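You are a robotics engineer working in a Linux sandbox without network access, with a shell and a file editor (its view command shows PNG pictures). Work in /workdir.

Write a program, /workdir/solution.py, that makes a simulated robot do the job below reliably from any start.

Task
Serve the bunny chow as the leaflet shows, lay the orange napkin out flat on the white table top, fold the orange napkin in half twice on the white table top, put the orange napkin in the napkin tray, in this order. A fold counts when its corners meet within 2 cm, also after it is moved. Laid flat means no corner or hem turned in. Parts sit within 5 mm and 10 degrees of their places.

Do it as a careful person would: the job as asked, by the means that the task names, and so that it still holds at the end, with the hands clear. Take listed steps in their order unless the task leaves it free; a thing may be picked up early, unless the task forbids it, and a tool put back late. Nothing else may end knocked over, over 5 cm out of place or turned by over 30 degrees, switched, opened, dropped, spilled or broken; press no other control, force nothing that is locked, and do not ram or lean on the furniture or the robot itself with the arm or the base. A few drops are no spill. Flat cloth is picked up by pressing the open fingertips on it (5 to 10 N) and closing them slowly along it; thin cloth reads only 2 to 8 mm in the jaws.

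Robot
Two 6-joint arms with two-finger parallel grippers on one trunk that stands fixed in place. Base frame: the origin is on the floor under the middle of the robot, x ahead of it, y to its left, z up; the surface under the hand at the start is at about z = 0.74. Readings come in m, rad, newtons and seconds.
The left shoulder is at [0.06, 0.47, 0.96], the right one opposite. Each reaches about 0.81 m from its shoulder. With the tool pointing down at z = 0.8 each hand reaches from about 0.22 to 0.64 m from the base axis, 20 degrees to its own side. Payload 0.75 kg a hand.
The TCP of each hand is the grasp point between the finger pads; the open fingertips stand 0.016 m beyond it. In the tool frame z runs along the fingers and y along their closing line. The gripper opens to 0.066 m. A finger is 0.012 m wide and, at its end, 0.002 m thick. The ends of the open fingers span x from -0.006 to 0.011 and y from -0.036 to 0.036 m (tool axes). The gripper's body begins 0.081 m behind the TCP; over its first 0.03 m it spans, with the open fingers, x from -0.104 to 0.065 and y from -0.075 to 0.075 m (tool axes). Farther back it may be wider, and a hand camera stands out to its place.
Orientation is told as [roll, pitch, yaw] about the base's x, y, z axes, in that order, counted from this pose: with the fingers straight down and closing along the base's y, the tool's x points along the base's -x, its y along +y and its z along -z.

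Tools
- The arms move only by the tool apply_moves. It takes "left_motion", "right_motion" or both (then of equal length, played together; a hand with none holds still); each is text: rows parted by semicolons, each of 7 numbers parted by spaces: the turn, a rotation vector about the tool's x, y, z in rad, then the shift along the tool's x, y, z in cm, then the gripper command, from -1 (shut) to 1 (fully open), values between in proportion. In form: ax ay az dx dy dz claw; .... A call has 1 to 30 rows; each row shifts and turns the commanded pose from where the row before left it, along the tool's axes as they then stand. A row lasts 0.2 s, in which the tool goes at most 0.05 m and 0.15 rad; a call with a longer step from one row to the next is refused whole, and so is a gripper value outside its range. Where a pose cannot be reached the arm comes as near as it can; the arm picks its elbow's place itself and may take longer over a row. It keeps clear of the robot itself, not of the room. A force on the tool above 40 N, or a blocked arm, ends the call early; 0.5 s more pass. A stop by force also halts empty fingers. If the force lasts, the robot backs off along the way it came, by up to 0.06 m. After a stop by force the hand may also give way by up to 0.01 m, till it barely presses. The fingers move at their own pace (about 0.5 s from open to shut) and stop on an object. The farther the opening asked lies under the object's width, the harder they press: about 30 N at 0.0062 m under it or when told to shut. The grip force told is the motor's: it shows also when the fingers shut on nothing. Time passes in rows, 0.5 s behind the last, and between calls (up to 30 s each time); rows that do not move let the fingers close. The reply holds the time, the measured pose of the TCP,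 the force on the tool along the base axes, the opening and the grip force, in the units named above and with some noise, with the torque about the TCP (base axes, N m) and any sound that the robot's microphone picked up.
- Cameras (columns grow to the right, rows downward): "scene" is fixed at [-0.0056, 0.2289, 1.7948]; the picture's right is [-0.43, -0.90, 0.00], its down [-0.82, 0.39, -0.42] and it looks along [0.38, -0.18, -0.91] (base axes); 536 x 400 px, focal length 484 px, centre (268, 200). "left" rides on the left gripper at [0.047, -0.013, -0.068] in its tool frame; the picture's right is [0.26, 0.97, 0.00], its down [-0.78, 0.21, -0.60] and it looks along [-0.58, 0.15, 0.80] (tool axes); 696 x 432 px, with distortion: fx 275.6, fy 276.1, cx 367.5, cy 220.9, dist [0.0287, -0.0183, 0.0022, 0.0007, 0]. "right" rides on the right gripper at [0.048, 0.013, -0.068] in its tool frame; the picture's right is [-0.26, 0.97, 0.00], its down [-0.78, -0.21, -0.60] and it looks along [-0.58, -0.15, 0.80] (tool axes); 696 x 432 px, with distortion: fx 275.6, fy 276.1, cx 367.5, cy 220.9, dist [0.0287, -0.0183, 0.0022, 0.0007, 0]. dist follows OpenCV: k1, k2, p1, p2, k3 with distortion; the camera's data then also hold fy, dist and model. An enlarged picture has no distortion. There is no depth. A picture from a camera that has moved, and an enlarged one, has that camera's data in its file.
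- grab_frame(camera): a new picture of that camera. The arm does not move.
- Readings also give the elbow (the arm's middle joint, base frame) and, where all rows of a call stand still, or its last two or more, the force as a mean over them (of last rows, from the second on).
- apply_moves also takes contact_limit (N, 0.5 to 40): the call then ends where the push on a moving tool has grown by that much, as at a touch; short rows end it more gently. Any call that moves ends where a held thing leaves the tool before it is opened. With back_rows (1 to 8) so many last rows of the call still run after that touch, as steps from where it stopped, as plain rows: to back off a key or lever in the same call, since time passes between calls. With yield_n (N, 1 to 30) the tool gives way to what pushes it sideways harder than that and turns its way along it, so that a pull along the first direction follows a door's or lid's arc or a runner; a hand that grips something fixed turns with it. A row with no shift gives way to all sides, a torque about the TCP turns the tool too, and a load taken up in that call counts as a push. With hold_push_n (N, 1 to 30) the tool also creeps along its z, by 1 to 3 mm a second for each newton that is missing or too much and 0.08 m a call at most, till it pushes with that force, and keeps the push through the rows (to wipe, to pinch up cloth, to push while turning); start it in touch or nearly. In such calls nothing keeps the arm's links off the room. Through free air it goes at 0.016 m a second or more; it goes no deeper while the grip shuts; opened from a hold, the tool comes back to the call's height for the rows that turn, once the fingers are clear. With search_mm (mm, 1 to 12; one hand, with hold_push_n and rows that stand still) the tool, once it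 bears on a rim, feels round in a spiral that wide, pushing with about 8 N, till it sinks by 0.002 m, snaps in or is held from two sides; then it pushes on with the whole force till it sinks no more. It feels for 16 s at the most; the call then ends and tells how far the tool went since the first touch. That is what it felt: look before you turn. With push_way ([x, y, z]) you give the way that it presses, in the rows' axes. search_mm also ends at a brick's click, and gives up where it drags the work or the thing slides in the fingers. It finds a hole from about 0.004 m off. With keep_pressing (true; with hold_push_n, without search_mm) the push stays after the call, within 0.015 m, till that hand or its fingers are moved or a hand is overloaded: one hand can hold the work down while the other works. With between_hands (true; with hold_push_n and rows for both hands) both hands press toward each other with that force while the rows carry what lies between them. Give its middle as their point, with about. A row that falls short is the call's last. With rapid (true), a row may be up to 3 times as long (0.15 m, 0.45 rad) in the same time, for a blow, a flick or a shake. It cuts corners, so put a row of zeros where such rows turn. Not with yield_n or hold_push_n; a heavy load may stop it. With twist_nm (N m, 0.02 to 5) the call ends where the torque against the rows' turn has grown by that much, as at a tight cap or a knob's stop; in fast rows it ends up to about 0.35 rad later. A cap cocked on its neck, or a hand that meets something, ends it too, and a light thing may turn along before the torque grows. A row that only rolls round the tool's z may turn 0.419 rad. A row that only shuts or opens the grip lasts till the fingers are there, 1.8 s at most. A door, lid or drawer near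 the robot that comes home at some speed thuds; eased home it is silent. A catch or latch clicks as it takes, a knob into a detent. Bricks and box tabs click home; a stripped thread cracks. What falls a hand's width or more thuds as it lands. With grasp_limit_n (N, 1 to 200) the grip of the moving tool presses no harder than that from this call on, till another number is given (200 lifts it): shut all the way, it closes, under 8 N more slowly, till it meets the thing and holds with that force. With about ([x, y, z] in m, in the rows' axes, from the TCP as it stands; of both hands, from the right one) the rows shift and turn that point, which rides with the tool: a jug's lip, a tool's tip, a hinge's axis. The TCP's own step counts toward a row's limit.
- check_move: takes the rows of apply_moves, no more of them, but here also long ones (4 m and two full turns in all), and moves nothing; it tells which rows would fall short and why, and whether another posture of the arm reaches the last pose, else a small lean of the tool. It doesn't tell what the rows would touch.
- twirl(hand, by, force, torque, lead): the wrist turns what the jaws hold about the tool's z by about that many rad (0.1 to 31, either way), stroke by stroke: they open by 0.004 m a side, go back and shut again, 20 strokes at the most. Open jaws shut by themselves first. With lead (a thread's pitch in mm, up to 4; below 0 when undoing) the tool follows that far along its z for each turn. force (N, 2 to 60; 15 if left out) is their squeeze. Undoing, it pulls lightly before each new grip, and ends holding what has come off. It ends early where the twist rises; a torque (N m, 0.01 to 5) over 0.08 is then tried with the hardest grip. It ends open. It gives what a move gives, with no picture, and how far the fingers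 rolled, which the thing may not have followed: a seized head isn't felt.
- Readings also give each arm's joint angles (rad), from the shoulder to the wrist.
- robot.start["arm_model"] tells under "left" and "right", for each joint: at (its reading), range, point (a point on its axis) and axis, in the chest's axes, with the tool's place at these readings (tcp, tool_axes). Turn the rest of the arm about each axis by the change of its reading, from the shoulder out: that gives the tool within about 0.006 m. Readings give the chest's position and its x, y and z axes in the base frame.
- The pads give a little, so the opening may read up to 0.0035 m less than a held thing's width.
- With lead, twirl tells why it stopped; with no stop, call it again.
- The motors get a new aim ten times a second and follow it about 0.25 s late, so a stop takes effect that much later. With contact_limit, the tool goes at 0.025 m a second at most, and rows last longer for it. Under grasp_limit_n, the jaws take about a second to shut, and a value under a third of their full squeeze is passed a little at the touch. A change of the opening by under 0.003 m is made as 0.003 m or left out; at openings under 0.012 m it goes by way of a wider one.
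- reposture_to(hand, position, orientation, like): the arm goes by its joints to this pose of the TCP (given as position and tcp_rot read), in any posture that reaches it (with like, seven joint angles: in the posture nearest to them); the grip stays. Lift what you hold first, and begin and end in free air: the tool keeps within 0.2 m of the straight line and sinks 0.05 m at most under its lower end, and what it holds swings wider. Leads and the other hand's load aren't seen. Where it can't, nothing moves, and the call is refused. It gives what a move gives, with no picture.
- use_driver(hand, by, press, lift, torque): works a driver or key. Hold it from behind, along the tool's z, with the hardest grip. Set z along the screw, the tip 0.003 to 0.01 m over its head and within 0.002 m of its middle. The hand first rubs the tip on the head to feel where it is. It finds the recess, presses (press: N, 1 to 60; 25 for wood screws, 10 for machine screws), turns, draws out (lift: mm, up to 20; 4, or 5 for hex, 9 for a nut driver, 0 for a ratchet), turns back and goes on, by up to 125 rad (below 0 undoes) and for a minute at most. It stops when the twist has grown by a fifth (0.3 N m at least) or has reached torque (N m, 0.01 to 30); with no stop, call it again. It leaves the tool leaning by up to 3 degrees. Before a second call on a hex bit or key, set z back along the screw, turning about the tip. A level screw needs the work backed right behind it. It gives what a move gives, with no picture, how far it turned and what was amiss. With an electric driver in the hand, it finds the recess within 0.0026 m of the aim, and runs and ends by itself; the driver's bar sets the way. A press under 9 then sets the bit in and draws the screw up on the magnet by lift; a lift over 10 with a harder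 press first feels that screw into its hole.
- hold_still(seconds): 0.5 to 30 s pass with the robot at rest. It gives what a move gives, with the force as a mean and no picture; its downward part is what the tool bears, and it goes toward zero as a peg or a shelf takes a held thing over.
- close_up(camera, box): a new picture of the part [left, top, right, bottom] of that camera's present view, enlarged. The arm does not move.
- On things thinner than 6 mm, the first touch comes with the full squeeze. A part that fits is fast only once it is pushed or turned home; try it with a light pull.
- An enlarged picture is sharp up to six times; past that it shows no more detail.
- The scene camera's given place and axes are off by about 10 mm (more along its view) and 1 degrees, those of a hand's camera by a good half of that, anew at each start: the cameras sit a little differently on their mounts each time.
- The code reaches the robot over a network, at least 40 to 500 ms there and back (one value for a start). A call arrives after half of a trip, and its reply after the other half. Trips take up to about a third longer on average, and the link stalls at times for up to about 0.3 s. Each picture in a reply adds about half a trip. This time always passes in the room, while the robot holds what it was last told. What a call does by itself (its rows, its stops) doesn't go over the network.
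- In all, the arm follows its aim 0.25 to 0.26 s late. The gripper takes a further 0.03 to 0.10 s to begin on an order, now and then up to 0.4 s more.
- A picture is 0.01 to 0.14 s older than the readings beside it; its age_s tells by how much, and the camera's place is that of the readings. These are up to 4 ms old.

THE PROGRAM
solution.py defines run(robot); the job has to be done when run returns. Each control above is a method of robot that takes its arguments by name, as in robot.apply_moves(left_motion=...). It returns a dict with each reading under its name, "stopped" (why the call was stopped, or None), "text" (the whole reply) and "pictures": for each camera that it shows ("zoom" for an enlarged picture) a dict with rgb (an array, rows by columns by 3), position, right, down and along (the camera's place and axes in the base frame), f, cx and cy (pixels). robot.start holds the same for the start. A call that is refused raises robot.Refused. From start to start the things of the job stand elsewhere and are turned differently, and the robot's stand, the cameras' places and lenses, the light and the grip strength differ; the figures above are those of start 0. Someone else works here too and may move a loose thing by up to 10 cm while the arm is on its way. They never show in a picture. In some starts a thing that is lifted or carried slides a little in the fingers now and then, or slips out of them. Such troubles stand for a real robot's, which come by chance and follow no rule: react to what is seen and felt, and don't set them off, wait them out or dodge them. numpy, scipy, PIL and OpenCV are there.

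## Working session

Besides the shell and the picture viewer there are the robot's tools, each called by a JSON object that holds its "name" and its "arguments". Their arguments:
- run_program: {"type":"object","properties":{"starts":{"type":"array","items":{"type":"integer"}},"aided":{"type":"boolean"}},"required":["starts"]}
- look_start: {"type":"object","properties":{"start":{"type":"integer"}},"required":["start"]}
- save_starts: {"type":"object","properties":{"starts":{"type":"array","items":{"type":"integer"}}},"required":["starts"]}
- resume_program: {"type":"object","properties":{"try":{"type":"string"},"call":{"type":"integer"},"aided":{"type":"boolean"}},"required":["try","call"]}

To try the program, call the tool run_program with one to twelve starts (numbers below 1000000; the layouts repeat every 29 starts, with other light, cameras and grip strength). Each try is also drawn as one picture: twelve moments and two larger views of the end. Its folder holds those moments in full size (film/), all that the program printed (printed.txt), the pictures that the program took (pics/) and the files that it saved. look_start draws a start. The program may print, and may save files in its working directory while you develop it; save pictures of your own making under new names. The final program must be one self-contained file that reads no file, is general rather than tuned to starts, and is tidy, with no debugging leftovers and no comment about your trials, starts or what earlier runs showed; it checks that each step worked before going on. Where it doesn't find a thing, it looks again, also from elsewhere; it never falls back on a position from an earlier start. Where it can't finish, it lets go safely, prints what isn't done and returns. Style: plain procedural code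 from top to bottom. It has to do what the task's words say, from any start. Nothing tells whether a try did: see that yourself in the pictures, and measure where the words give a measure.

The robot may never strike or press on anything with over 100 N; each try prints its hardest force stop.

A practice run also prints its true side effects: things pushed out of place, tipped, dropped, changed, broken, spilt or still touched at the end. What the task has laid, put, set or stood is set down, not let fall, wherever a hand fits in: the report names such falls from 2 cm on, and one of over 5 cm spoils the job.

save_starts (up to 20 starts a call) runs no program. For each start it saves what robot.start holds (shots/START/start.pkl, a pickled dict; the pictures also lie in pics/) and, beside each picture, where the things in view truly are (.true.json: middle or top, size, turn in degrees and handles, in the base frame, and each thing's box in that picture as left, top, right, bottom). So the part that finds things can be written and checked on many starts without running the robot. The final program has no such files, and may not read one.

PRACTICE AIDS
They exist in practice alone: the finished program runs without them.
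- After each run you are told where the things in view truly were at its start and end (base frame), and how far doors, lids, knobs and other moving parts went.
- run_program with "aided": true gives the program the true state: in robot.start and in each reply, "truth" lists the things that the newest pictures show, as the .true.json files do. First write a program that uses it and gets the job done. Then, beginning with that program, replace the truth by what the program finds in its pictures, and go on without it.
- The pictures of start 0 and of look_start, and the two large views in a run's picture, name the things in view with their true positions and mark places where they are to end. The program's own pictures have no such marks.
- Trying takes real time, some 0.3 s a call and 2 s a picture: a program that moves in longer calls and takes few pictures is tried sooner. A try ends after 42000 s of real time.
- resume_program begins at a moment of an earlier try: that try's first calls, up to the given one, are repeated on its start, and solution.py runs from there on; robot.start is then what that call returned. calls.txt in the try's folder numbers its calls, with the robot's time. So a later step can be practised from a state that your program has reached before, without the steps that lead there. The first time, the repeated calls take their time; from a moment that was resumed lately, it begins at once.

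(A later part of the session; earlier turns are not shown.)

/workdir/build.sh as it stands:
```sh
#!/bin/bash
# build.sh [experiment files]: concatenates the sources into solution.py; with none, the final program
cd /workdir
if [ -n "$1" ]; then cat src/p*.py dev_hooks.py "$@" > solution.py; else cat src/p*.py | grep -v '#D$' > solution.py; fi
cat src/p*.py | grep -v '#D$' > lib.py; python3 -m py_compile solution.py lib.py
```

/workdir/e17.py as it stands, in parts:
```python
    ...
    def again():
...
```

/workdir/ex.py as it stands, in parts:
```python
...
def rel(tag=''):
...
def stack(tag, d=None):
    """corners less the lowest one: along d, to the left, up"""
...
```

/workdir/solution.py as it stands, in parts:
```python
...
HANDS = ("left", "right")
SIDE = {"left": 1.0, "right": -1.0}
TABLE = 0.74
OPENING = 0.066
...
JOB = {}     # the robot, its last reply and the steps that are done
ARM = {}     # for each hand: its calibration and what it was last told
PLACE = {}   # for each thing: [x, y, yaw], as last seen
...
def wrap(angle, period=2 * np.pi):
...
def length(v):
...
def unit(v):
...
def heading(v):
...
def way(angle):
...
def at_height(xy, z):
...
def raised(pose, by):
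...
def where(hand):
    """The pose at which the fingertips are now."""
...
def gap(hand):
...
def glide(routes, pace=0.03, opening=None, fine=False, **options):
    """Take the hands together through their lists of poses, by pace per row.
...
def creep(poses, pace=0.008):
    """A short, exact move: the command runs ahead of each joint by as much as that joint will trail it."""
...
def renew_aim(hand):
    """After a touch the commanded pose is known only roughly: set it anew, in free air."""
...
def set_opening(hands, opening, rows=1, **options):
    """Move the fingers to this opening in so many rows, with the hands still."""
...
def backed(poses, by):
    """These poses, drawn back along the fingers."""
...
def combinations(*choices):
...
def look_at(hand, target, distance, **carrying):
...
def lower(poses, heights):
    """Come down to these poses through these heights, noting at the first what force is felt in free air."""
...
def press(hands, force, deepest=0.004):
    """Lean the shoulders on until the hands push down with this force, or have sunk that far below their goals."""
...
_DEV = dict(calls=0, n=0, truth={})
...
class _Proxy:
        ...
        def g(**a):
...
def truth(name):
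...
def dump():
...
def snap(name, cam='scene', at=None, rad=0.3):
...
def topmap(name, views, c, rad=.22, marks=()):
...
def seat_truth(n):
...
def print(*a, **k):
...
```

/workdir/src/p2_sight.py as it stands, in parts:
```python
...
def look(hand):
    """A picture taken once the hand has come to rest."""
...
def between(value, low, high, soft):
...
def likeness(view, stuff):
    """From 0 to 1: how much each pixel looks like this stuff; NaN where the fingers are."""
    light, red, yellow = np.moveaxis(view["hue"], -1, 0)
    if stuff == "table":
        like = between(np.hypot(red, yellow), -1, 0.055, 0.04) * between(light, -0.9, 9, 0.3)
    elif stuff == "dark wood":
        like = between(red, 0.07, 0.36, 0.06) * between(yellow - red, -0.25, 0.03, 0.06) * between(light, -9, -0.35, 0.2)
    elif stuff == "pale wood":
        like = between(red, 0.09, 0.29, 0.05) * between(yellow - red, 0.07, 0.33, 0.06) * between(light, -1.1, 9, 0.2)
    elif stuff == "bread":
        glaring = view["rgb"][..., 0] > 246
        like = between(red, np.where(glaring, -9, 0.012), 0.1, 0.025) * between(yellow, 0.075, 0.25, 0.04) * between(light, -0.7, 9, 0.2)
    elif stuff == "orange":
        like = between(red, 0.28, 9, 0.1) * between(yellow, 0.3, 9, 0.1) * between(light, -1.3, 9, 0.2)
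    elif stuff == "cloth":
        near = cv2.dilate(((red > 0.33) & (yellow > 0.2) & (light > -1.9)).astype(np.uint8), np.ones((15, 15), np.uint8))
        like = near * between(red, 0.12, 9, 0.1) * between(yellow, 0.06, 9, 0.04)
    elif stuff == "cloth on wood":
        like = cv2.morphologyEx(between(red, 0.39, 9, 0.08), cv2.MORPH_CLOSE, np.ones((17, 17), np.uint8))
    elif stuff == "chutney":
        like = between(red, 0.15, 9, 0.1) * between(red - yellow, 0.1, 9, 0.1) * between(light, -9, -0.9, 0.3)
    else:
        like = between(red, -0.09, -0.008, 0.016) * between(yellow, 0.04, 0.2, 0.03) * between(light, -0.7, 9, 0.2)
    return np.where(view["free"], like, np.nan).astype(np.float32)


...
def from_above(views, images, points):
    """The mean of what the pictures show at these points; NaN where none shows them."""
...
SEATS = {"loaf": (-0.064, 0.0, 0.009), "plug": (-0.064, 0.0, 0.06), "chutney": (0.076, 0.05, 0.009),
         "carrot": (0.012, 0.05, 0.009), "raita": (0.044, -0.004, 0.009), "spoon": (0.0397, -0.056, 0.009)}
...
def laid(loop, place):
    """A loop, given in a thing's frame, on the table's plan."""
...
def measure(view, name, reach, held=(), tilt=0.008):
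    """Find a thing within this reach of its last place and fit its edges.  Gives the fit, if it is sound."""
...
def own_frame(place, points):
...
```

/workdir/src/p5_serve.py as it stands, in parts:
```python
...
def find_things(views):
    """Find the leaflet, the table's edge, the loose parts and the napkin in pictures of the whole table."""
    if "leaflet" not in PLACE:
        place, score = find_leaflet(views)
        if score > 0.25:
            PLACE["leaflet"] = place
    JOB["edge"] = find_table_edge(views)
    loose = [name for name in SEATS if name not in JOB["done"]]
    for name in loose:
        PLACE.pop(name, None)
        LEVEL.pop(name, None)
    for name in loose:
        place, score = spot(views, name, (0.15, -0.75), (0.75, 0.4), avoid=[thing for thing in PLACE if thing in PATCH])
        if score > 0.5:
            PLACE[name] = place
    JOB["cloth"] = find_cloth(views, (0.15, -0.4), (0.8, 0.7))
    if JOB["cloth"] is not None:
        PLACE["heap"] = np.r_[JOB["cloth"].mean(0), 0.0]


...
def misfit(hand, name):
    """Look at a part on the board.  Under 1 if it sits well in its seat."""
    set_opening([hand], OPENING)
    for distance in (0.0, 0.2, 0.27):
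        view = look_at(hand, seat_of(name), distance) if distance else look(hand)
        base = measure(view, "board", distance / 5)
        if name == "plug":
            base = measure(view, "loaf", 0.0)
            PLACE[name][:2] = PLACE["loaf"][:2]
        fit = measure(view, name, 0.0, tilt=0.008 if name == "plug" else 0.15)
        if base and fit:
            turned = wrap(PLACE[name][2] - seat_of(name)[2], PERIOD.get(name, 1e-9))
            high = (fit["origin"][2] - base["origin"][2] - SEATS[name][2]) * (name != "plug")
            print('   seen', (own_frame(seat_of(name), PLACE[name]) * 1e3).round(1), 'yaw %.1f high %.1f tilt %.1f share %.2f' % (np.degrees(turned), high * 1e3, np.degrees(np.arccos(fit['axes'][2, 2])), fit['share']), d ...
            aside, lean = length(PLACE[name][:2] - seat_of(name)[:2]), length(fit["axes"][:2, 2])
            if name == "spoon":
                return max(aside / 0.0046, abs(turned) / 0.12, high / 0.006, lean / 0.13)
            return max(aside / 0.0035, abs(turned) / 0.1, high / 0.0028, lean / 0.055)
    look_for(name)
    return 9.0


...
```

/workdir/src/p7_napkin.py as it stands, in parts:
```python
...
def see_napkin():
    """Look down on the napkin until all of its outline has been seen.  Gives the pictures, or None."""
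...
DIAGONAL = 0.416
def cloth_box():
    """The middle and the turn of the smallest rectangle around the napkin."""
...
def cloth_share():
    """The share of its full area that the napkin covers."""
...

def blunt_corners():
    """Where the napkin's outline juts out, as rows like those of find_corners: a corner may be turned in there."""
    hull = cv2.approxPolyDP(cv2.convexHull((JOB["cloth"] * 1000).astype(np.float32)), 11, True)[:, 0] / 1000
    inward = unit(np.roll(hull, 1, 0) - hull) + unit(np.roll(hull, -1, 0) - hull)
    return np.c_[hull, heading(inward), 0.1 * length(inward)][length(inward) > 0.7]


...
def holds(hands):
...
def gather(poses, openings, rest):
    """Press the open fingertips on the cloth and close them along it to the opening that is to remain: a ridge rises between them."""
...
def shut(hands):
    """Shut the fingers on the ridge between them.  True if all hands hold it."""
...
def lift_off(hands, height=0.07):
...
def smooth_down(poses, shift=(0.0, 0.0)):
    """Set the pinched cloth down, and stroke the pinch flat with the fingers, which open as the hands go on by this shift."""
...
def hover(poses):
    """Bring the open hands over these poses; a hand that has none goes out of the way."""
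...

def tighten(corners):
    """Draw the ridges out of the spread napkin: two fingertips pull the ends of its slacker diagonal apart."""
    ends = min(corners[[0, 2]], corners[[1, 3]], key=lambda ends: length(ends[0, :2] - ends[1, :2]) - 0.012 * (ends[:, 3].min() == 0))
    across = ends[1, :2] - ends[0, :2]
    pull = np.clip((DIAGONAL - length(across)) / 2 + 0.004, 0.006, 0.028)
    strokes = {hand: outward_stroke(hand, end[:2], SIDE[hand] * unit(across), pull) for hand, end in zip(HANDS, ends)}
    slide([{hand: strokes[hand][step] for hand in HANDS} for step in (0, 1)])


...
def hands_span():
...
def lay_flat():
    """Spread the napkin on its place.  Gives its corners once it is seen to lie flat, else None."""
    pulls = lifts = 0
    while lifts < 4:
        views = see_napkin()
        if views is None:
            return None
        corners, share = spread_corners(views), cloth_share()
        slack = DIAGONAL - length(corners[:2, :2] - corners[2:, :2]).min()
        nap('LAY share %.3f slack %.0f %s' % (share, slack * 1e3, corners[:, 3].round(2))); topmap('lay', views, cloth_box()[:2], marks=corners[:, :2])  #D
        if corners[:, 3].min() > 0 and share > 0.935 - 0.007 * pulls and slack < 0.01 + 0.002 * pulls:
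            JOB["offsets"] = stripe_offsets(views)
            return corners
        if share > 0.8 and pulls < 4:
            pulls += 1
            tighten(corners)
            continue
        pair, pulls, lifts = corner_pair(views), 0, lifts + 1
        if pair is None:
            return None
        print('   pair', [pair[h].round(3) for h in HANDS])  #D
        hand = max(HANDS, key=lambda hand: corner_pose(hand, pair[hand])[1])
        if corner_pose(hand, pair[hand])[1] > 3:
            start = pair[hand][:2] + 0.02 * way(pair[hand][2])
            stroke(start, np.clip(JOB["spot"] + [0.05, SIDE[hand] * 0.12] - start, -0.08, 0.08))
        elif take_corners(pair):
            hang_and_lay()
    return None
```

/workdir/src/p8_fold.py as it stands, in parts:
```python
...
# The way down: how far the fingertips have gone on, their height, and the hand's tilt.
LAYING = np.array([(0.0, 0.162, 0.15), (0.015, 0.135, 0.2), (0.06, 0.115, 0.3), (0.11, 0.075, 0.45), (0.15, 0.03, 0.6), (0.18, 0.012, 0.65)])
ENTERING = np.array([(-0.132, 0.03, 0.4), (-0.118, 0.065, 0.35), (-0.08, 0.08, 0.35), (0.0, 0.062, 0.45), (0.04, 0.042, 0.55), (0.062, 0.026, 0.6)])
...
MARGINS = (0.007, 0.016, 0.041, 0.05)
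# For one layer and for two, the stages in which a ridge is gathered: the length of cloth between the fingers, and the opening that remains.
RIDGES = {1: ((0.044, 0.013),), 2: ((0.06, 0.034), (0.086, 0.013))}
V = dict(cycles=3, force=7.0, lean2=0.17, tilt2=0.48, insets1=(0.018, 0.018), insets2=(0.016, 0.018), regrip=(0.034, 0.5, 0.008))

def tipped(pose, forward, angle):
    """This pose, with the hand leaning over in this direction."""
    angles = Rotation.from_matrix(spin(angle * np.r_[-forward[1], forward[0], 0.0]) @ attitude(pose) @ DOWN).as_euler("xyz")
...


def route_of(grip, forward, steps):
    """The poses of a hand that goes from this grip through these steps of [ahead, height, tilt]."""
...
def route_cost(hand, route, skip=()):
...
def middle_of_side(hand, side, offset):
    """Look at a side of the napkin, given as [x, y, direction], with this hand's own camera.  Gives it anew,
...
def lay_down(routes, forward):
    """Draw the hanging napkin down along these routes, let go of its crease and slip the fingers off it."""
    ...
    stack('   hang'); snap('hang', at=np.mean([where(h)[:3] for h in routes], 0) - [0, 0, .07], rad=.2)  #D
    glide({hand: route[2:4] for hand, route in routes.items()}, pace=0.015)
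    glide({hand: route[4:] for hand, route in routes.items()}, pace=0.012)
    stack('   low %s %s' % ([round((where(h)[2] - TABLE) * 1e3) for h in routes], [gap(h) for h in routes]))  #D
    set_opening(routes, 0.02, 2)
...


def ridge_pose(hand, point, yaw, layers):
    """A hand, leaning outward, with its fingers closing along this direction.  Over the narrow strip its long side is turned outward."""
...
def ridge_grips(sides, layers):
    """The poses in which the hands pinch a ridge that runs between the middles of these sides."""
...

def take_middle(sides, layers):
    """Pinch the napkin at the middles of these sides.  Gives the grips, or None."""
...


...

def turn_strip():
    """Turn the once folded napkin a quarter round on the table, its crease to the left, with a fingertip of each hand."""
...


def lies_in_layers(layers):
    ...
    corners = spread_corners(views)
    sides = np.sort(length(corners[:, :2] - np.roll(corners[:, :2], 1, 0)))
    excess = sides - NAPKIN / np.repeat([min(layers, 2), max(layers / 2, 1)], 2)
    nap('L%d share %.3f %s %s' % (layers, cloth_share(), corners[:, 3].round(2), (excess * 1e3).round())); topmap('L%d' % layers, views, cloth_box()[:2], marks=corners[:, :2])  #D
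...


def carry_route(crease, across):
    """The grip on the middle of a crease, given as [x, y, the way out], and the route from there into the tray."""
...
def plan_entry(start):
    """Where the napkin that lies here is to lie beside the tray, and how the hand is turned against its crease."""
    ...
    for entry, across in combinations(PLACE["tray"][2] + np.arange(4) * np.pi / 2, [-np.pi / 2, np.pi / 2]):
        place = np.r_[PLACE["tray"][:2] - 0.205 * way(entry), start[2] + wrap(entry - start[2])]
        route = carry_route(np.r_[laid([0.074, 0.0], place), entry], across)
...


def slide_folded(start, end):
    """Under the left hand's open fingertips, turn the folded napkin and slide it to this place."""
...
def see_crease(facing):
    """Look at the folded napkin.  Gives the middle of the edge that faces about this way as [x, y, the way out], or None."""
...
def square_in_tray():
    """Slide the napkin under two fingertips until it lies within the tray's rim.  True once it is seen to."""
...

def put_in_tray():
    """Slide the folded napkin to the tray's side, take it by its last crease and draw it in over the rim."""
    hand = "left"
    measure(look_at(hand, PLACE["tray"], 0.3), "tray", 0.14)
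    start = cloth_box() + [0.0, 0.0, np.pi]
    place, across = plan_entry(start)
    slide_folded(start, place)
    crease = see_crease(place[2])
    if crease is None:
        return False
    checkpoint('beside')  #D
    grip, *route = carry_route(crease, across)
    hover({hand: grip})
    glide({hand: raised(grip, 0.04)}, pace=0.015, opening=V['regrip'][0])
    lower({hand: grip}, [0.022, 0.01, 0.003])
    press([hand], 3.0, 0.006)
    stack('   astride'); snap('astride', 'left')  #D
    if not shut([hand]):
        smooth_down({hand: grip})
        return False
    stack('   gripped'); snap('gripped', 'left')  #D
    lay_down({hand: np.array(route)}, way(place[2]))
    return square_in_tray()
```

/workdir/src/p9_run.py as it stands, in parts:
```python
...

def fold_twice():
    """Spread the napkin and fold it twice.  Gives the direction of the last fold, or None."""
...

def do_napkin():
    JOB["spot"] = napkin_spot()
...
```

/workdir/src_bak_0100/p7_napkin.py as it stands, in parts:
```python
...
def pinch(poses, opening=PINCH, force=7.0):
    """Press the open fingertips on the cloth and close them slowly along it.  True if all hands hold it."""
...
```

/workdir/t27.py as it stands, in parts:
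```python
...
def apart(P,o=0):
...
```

View /workdir/v/a.png

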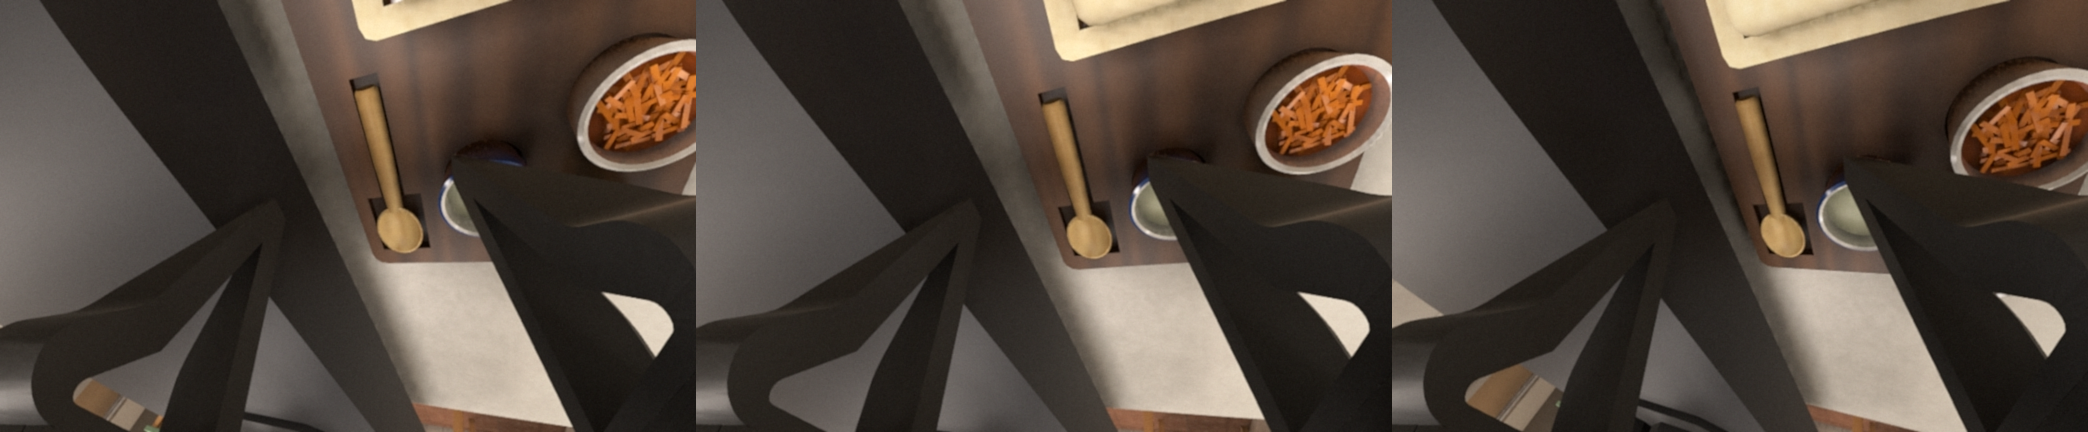

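```bash
cd /workdir; cp -r src src_bak_2230; python3 - <<'P'
import re
def sub(f,a,b):
    s=open(f).read();assert s.count(a)==1,(f,a,s.count(a));open(f,'w').write(s.replace(a,b))
sub('src/p2_sight.py','between(red, -0.09, -0.008, 0.016)','between(red, -0.09, 0.0, 0.016)')
sub('src/p5_serve.py','''        if score > 0.5:
            PLACE[name] = place''','''        if score > 0.25:
            PLACE[name] = place''')
sub('src/p5_serve.py','aside / 0.0046, abs(turned) / 0.12, high / 0.006','aside / 0.007, abs(turned) / 0.12, high / 0.005')
f='src/p7_napkin.py'
sub(f,'''def tighten(corners):
    """Draw the ridges out of the spread napkin: two fingertips pull the ends of its slacker diagonal apart."""
    ends = min(corners[[0, 2]], corners[[1, 3]], key=lambda ends: length(ends[0, :2] - ends[1, :2]) - 0.012 * (ends[:, 3].min() == 0))
    across = ends[1, :2] - ends[0, :2]
    pull = np.clip((DIAGONAL - length(across)) / 2 + 0.004, 0.006, 0.028)
''','''def tighten(corners, diagonal, rather):
    """Draw the ridges out of the napkin: two fingertips pull the ends of its slacker diagonal apart; of two alike, rather this one."""
    slacks = diagonal - length(corners[:2, :2] - corners[2:, :2])
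    first = (slacks + 0.012 * (corners[:2, 3] * corners[2:, 3] == 0) + 0.008 * (np.arange(2) == rather)).argmax()
    ends, pull = corners[[first, first + 2]], np.clip(slacks[first] / 2 + 0.004, 0.008, 0.028)
    across = ends[1, :2] - ends[0, :2]
''')
sub(f,'''        slack = DIAGONAL - length(corners[:2, :2] - corners[2:, :2]).min()
''','''        slack = max(DIAGONAL - length(corners[:2, :2] - corners[2:, :2]).min(), 0.293 - side_lengths(corners)[0])
''')
sub(f,'tighten(corners)\n','tighten(corners, DIAGONAL, pulls % 2)\n')
sub(f,'''def blunt_corners():''','''def side_lengths(corners):
    return np.sort(length(corners[:, :2] - np.roll(corners[:, :2], 1, 0)))


def blunt_corners():''')
f='src/p8_fold.py'
sub(f,'[(0.0, 0.162, 0.15), (0.015, 0.135, 0.2), (0.06, 0.115, 0.3), (0.11, 0.075, 0.45), (0.15, 0.03, 0.6), (0.18, 0.012, 0.65)])',
 '[(0.0, 0.162, 0.15), (0.006, 0.148, 0.18), (0.045, 0.133, 0.25), (0.075, 0.108, 0.33),\n                   (0.11, 0.075, 0.45), (0.15, 0.03, 0.6), (0.18, 0.012, 0.65)])')
s=open(f).read()
a=s.index('# For one layer and for two');b=s.index('def tipped')
s=s[:a]+'''V = dict(cycles=1, force=7.0, lean2=0.17, tilt2=0.52, insets1=(0.018, 0.018), insets2=(0.012, 0.018), regrip=(0.034, 0.5, 0.008), seed=True, up=0.018)


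'''+s[b:]
a=s.index('def take_middle');b=s.index('def turn_strip')
s=s[:a]+'''def pinch(grips, spans):
    """Gather so much cloth into a ridge at these grips, ease off the table and shut the fingers.  True if all hands hold it."""
    gather(grips, spans, 0.014)
    for hand in grips:
        ARM[hand]["lead"] = np.zeros(6)
    creep({hand: raised(where(hand), 0.002) for hand in grips})
    return shut(grips)


def take_sheet(sides):
    """Pinch the spread napkin at the middles of these sides.  Gives the grips, and whether they hold."""
    sides = {hand: middle_of_side(hand, sides[hand], JOB["offsets"][0]) for hand in HANDS}
    grips = ridge_grips(sides, 1)
    return grips, pinch(grips, {hand: max(0.044 - sides[hand][3], 0.022) for hand in HANDS})


def take_strip(sides):
    """Pinch the once folded napkin at the middles of these sides.  Gives the grips, and whether they hold.
    The lower layer only follows into a ridge that has already begun, so the crease is taken and lifted first."""
    sides = {hand: middle_of_side(hand, sides[hand], JOB["offsets"][1]) for hand in HANDS}
    crease = ridge_grips(sides, 2)["left"]
    if not pinch({"left": crease}, {"left": max(0.043 - sides["left"][3], 0.022)}):
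        return {"left": crease}, False
    ends('left')  #D
    if V['up']: creep({"left": crease + np.r_[0.003 * unit(sides["right"][:2] - crease[:2]), V['up'], 0, 0, 0]})
    ends('left up %.0f' % ((where('left')[2] - TABLE) * 1e3))  #D
    hem = ridge_grips(sides, 2)["right"]
    if V['seed']:
        gather({"right": hem}, {"right": OPENING}, OPENING - 0.009)
        ends('seeded')  #D
        glide({"right": raised(backed(hem, 0.06), 0.025)}, pace=0.015)
        renew_aim("right")
        set_opening(["right"], OPENING)
    sides["right"] = middle_of_side("right", sides["right"], JOB["offsets"][1])
    hem = ridge_grips(sides, 2)["right"]
    return {"left": crease, "right": hem}, pinch({"right": hem}, {"right": max(0.042 - sides["right"][3], 0.022)})


def reach_of_ends(hand, yaw):
    """How far behind and ahead of this hand the ends of the napkin lie on the table."""
    view, place = look(hand), np.r_[where(hand)[:2], yaw]
    along, outward = np.arange(0.06, 0.16, 0.001), np.arange(-0.03, 0.012, 0.002)
    points = at_height(laid(combinations(np.r_[-along, along], SIDE[hand] * outward), place), TABLE + 0.002).reshape(2 * len(along), -1, 3)
    like = np.nan_to_num(from_above([view], [likeness(view, "cloth")], points)).reshape(2, len(along), -1)
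    return np.percentile(((like > 0.5) * along[:, None]).max(1), 80, axis=1)


def lifts_evenly(grips):
    """Lift the pinched napkin a little.  True if all its layers are drawn in alike from both ends."""
    starts = {hand: np.r_[where(hand)[:2], grips[hand][2:]] for hand in HANDS}
    for height in (0.035, 0.045):
        creep({hand: raised(starts[hand], height) for hand in HANDS}, pace=0.012)
    yaw = heading(starts["left"][:2] - starts["right"][:2]) - np.pi / 2
    JOB['tag'] = 'lifted'  #D
    reaches = np.array([reach_of_ends(hand, yaw) for hand in HANDS])
    JOB['tag'] = None; return judge(reaches, yaw)  #D
    return holds(HANDS) and np.ptp(reaches) < 0.016


def fold(corners, layers):
    """Both hands take the middles of the napkin's sides, lift it, and lay it down towards the robot.
    False if it did not come up evenly; it is then set down again."""
    sides = {hand: np.r_[(near + far) / 2, heading(far - near)] for hand, (near, far) in zip(HANDS, corners[[[1, 0], [2, 3]], :2])}
    stack('FOLD %d' % layers, -way(sides['left'][2]))  #D
    hover(ridge_grips(sides, layers))
    ends('start')  #D
    grips, held = take_sheet(sides) if layers == 1 else take_strip(sides)
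    ends('pinched')  #D
    if not held or not lifts_evenly(grips):
        smooth_down(grips)
        return False
    span, routes = hands_span() + 0.002, {}
    hang = np.array([np.clip(JOB["spot"][0] + 0.15, 0.515, 0.53), np.clip(corners[:, 1].mean(), -0.02, JOB["spot"][1])])
    steps = LAYING * [1, 1, 1 if layers == 1 else V['tilt2']]
    for hand in HANDS:
        over = ridge_pose(hand, hang + [0.0, SIDE[hand] * span / 2], 0.0, layers)
        routes[hand] = np.vstack([raised(np.r_[where(hand)[:2], grips[hand][2:]], steps[0, 1]), route_of(over, way(np.pi), steps)])
    print('   cost', [round(route_cost(h, [grips[h], *routes[h]])) for h in routes], *[g.round(2) for g in grips.values()])  #D
    lay_down(routes, way(np.pi))
    return True


def smooth_strip():
    """Draw the once folded napkin straight.  Gives its corners once it is seen to lie flat, else None."""
    for pulls in range(6):
        views = see_napkin()
        if views is None or not 0.3 < cloth_share() < 0.6:
            return None
        corners = spread_corners(views)
        stack('STRIP share %.3f %s %s' % (cloth_share(), corners[:, 3].round(2), (side_lengths(corners) * 1e3).round())); topmap('strip', views, cloth_box()[:2], marks=corners[:, :2])  #D
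        if side_lengths(corners)[2] > 0.286 - 0.002 * pulls:
            return corners
        tighten(corners, 0.328, pulls % 2)
    return None


'''+s[b:]
s=s.replace('''route[2:4] for hand, route in routes.items()}, pace=0.015)
    glide({hand: route[4:]''','''route[2:-3] for hand, route in routes.items()}, pace=0.015)
    glide({hand: route[-3:]''')
s=s.replace("sides = np.sort(length(corners[:, :2] - np.roll(corners[:, :2], 1, 0)))\n    excess = sides -","excess = side_lengths(corners) -")
s=s.replace('PLACE["tray"][:2] - 0.205 * way(entry)','PLACE["tray"][:2] - 0.235 * way(entry)')
a=s.index('def put_in_tray')
s=s[:a]+'''def put_in_tray():
    """Slide the folded napkin to the tray's side, take it by its last crease and draw it in over the rim."""
    hand, start = "left", cloth_box() + [0.0, 0.0, np.pi]
    measure(look_at(hand, PLACE["tray"], 0.3), "tray", 0.14)
    place, across = plan_entry(start)
    for _ in range(4):
        if length(start[:2] - place[:2]) > 0.02 or abs(wrap(start[2] - place[2])) > 0.25:
            slide_folded(start, place)
        crease = see_crease(place[2])
        if crease is None:
            return False
        start = np.r_[laid([-0.074, 0.0], crease), crease[2]]
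        print('   beside', ((start - place) * 1e3).round()); checkpoint('beside')  #D
        if length(start[:2] - place[:2]) > 0.02:
            continue
        grip, *route = carry_route(crease, across)
        hover({hand: grip})
        glide({hand: raised(grip, 0.04)}, pace=0.015, opening=V['regrip'][0])
        lower({hand: grip}, [0.022, 0.01, 0.003])
        press([hand], 3.0, 0.006)
        stack('   astride'); snap('astride', 'left')  #D
        if shut([hand]):
            stack('   gripped'); snap('gripped', 'left')  #D
            lay_down({hand: np.array(route)}, way(place[2]))
            return square_in_tray()
        lift_off([hand])
    return False
'''
open(f,'w').write(s)
f='src/p9_run.py';s=open(f).read()
a=s.index('def fold_twice');b=s.index('def do_napkin')
s=s[:a]+'''def fold_once():
    """Spread the napkin and fold it in half.  True once it is seen to lie so."""
    for _ in range(4):
        corners = lay_flat()
        if corners is None:
            return False
        JOB["done"].append("napkin laid flat")
        JOB['Q'] = corners; checkpoint('flat')  #D
        if fold(corners, 1):
            return lies_in_layers(2) is not None
    return False


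def fold_again():
    """Fold the once folded napkin in half.  True once it is seen to lie so."""
    turn_strip()
    for _ in range(6):
        corners = smooth_strip()
        if corners is None:
            return False
        JOB['Q'] = corners; checkpoint('turned')  #D
        if fold(corners, 2):
            return lies_in_layers(4) is not None
    return False


def fold_twice():
    JOB["done"] = list(SEATS)
    if not fold_once():
        return False
    JOB["done"].append("first fold")
    return fold_again()


'''+s[b:]
open(f,'w').write(s)
P
cat > e63.py <<'P'
_lil=lies_in_layers
def extra_views(layers):
    b=cloth_box()
    JOB['tag']='extra%d'%layers
    if layers==4:
        for h,off,d in (('left',(.03,-.03),.2),('right',(.05,-.05),.2)):
            v=look_at(h,b[:2]+off,d)
    JOB['tag']=None
def lies_in_layers(layers):
    global spread_corners
    sc=spread_corners;got=[]
    def keep(v): got.append(sc(v));return got[-1]
    spread_corners=keep;JOB['tag']='L%d'%layers
    try: r=_lil(layers)
    finally: spread_corners=sc;JOB['tag']=None
    C=np.array(truth('orange napkin')['own_corners']);D=length(C[:,None]-C[None])
    bad=D.max() if layers==4 else np.sort(D,1)[:,1].max()
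    print('   CHECK',layers,'ok' if r is not None else 'BAD','true %d'%round(bad*1e3))
    if got: extra_views(layers)
    if layers==4: rel('F2')
    return got[-1] if got and bad<(.04 if layers==4 else .025) else None
_ck=checkpoint
def checkpoint(tag):
    n=_DEV.setdefault('cks',{});n[tag]=n.get(tag,0)+1;_ck(tag if n[tag]==1 else '%s%d'%(tag,n[tag]))
def ends(tag):
    n=truth('orange napkin');C=np.array(n['own_corners']);d,lf,Q=_DEV['stack']
    if len(Q)<3: return
    o=[Q[0][1],Q[0][0],Q[2][0],Q[1][0]]
    if tag=='start': _DEV['C0']=C;return
    D=(C-_DEV['C0'])*1e3;a=-D[o,:2]@d;b=-D[o,:2]@lf
    print('  ',tag,'U %.0f L %.0f shift %.0f/%.0f y %.0f,%.0f'%(a[0]-a[2],a[1]-a[3],(a[0]+a[2])/2,(a[1]+a[3])/2,b[0],b[2]),'top',round(n['top_z']*1e3-740))
sidemap=lambda *a:None
_ts=take_strip
def START(): return int(_os.getcwd().split('start')[-1])
def take_strip(sides):
    k=_DEV['att']=_DEV.get('att',0)+1
    name='BCA'[(START()+k)%3] if k<3 else 'C'
    V.update(dict(A=dict(seed=False,up=0),B=dict(seed=False,up=.018),C=dict(seed=True,up=.018))[name]);print('VARIANT',name,k)
    return _ts(sides)
def judge(reaches,yaw):
    C=np.array(truth('orange napkin')['own_corners']);d,lf,Q=_DEV['stack']
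    if len(Q)==3:
        o=[Q[0][1],Q[2][0],Q[0][0],Q[1][0]];r=own_frame(np.r_[where('right')[:2],yaw],C[o])*1e3;r[::2,0]*=-1
        ok=abs(r[0,0]-r[1,0])<14 and abs(r[2,0]-r[3,0])<18 and np.abs(r[:2,0]-r[2:,0]).max()<14
    else:
        o=[Q[1][1],Q[1][0],Q[0][1],Q[0][0]];r=np.vstack([own_frame(np.r_[where(h)[:2],yaw],C[o[2*i:2*i+2]]) for i,h in enumerate(HANDS)])*1e3;r[::2,0]*=-1
        ok=abs(r[0,0]-r[1,0])<14 and abs(r[2,0]-r[3,0])<14
    print('LIFTED',len(Q)-1,'seen',(reaches*1e3).round().astype(int).tolist(),'true',r[:,0].round().astype(int),r[:,1].round().astype(int),'h',[round((where(h)[2]-TABLE)*1e3) for h in HANDS],[gap(h) for h in HANDS],ok)
    return ok and holds(HANDS) and (len(Q)==2 or _DEV['att']>=3)
_run=run
def run(robot):
    try: _run(robot)
    finally:
        print('END',JOB['done'],JOB['reply']['time'])
        for n in JOB['done'][:6]: seat_truth(n)
        dump()
P
./build.sh ex.py e63.py && python3 undef.py solution.py; cat undef.py | head -5; df -h /workdir | tail -1; du -sh runs
```

```text
undefined []
import ast,sys,builtins
t=ast.parse(open(sys.argv[1]).read())
defs=set(dir(builtins));uses={}
for n in ast.walk(t):
    if isinstance(n,(ast.FunctionDef,ast.ClassDef)): defs.add(n.name)
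/dev/vda        252G   12G   70G  15% /
11G	runs
```

```bash
cd /workdir; python3 - <<'P'
f='src/p8_fold.py';s=open(f).read()
a='''    for hand in grips:
        ARM[hand]["lead"] = np.zeros(6)
    creep({hand: raised(where(hand), 0.002)'''
assert a in s
open(f,'w').write(s.replace(a,'''    creep({hand: raised(where(hand), 0.002)'''))
P
./build.sh ex.py e63.py && python3 undef.py solution.py
```

```text
undefined []
```

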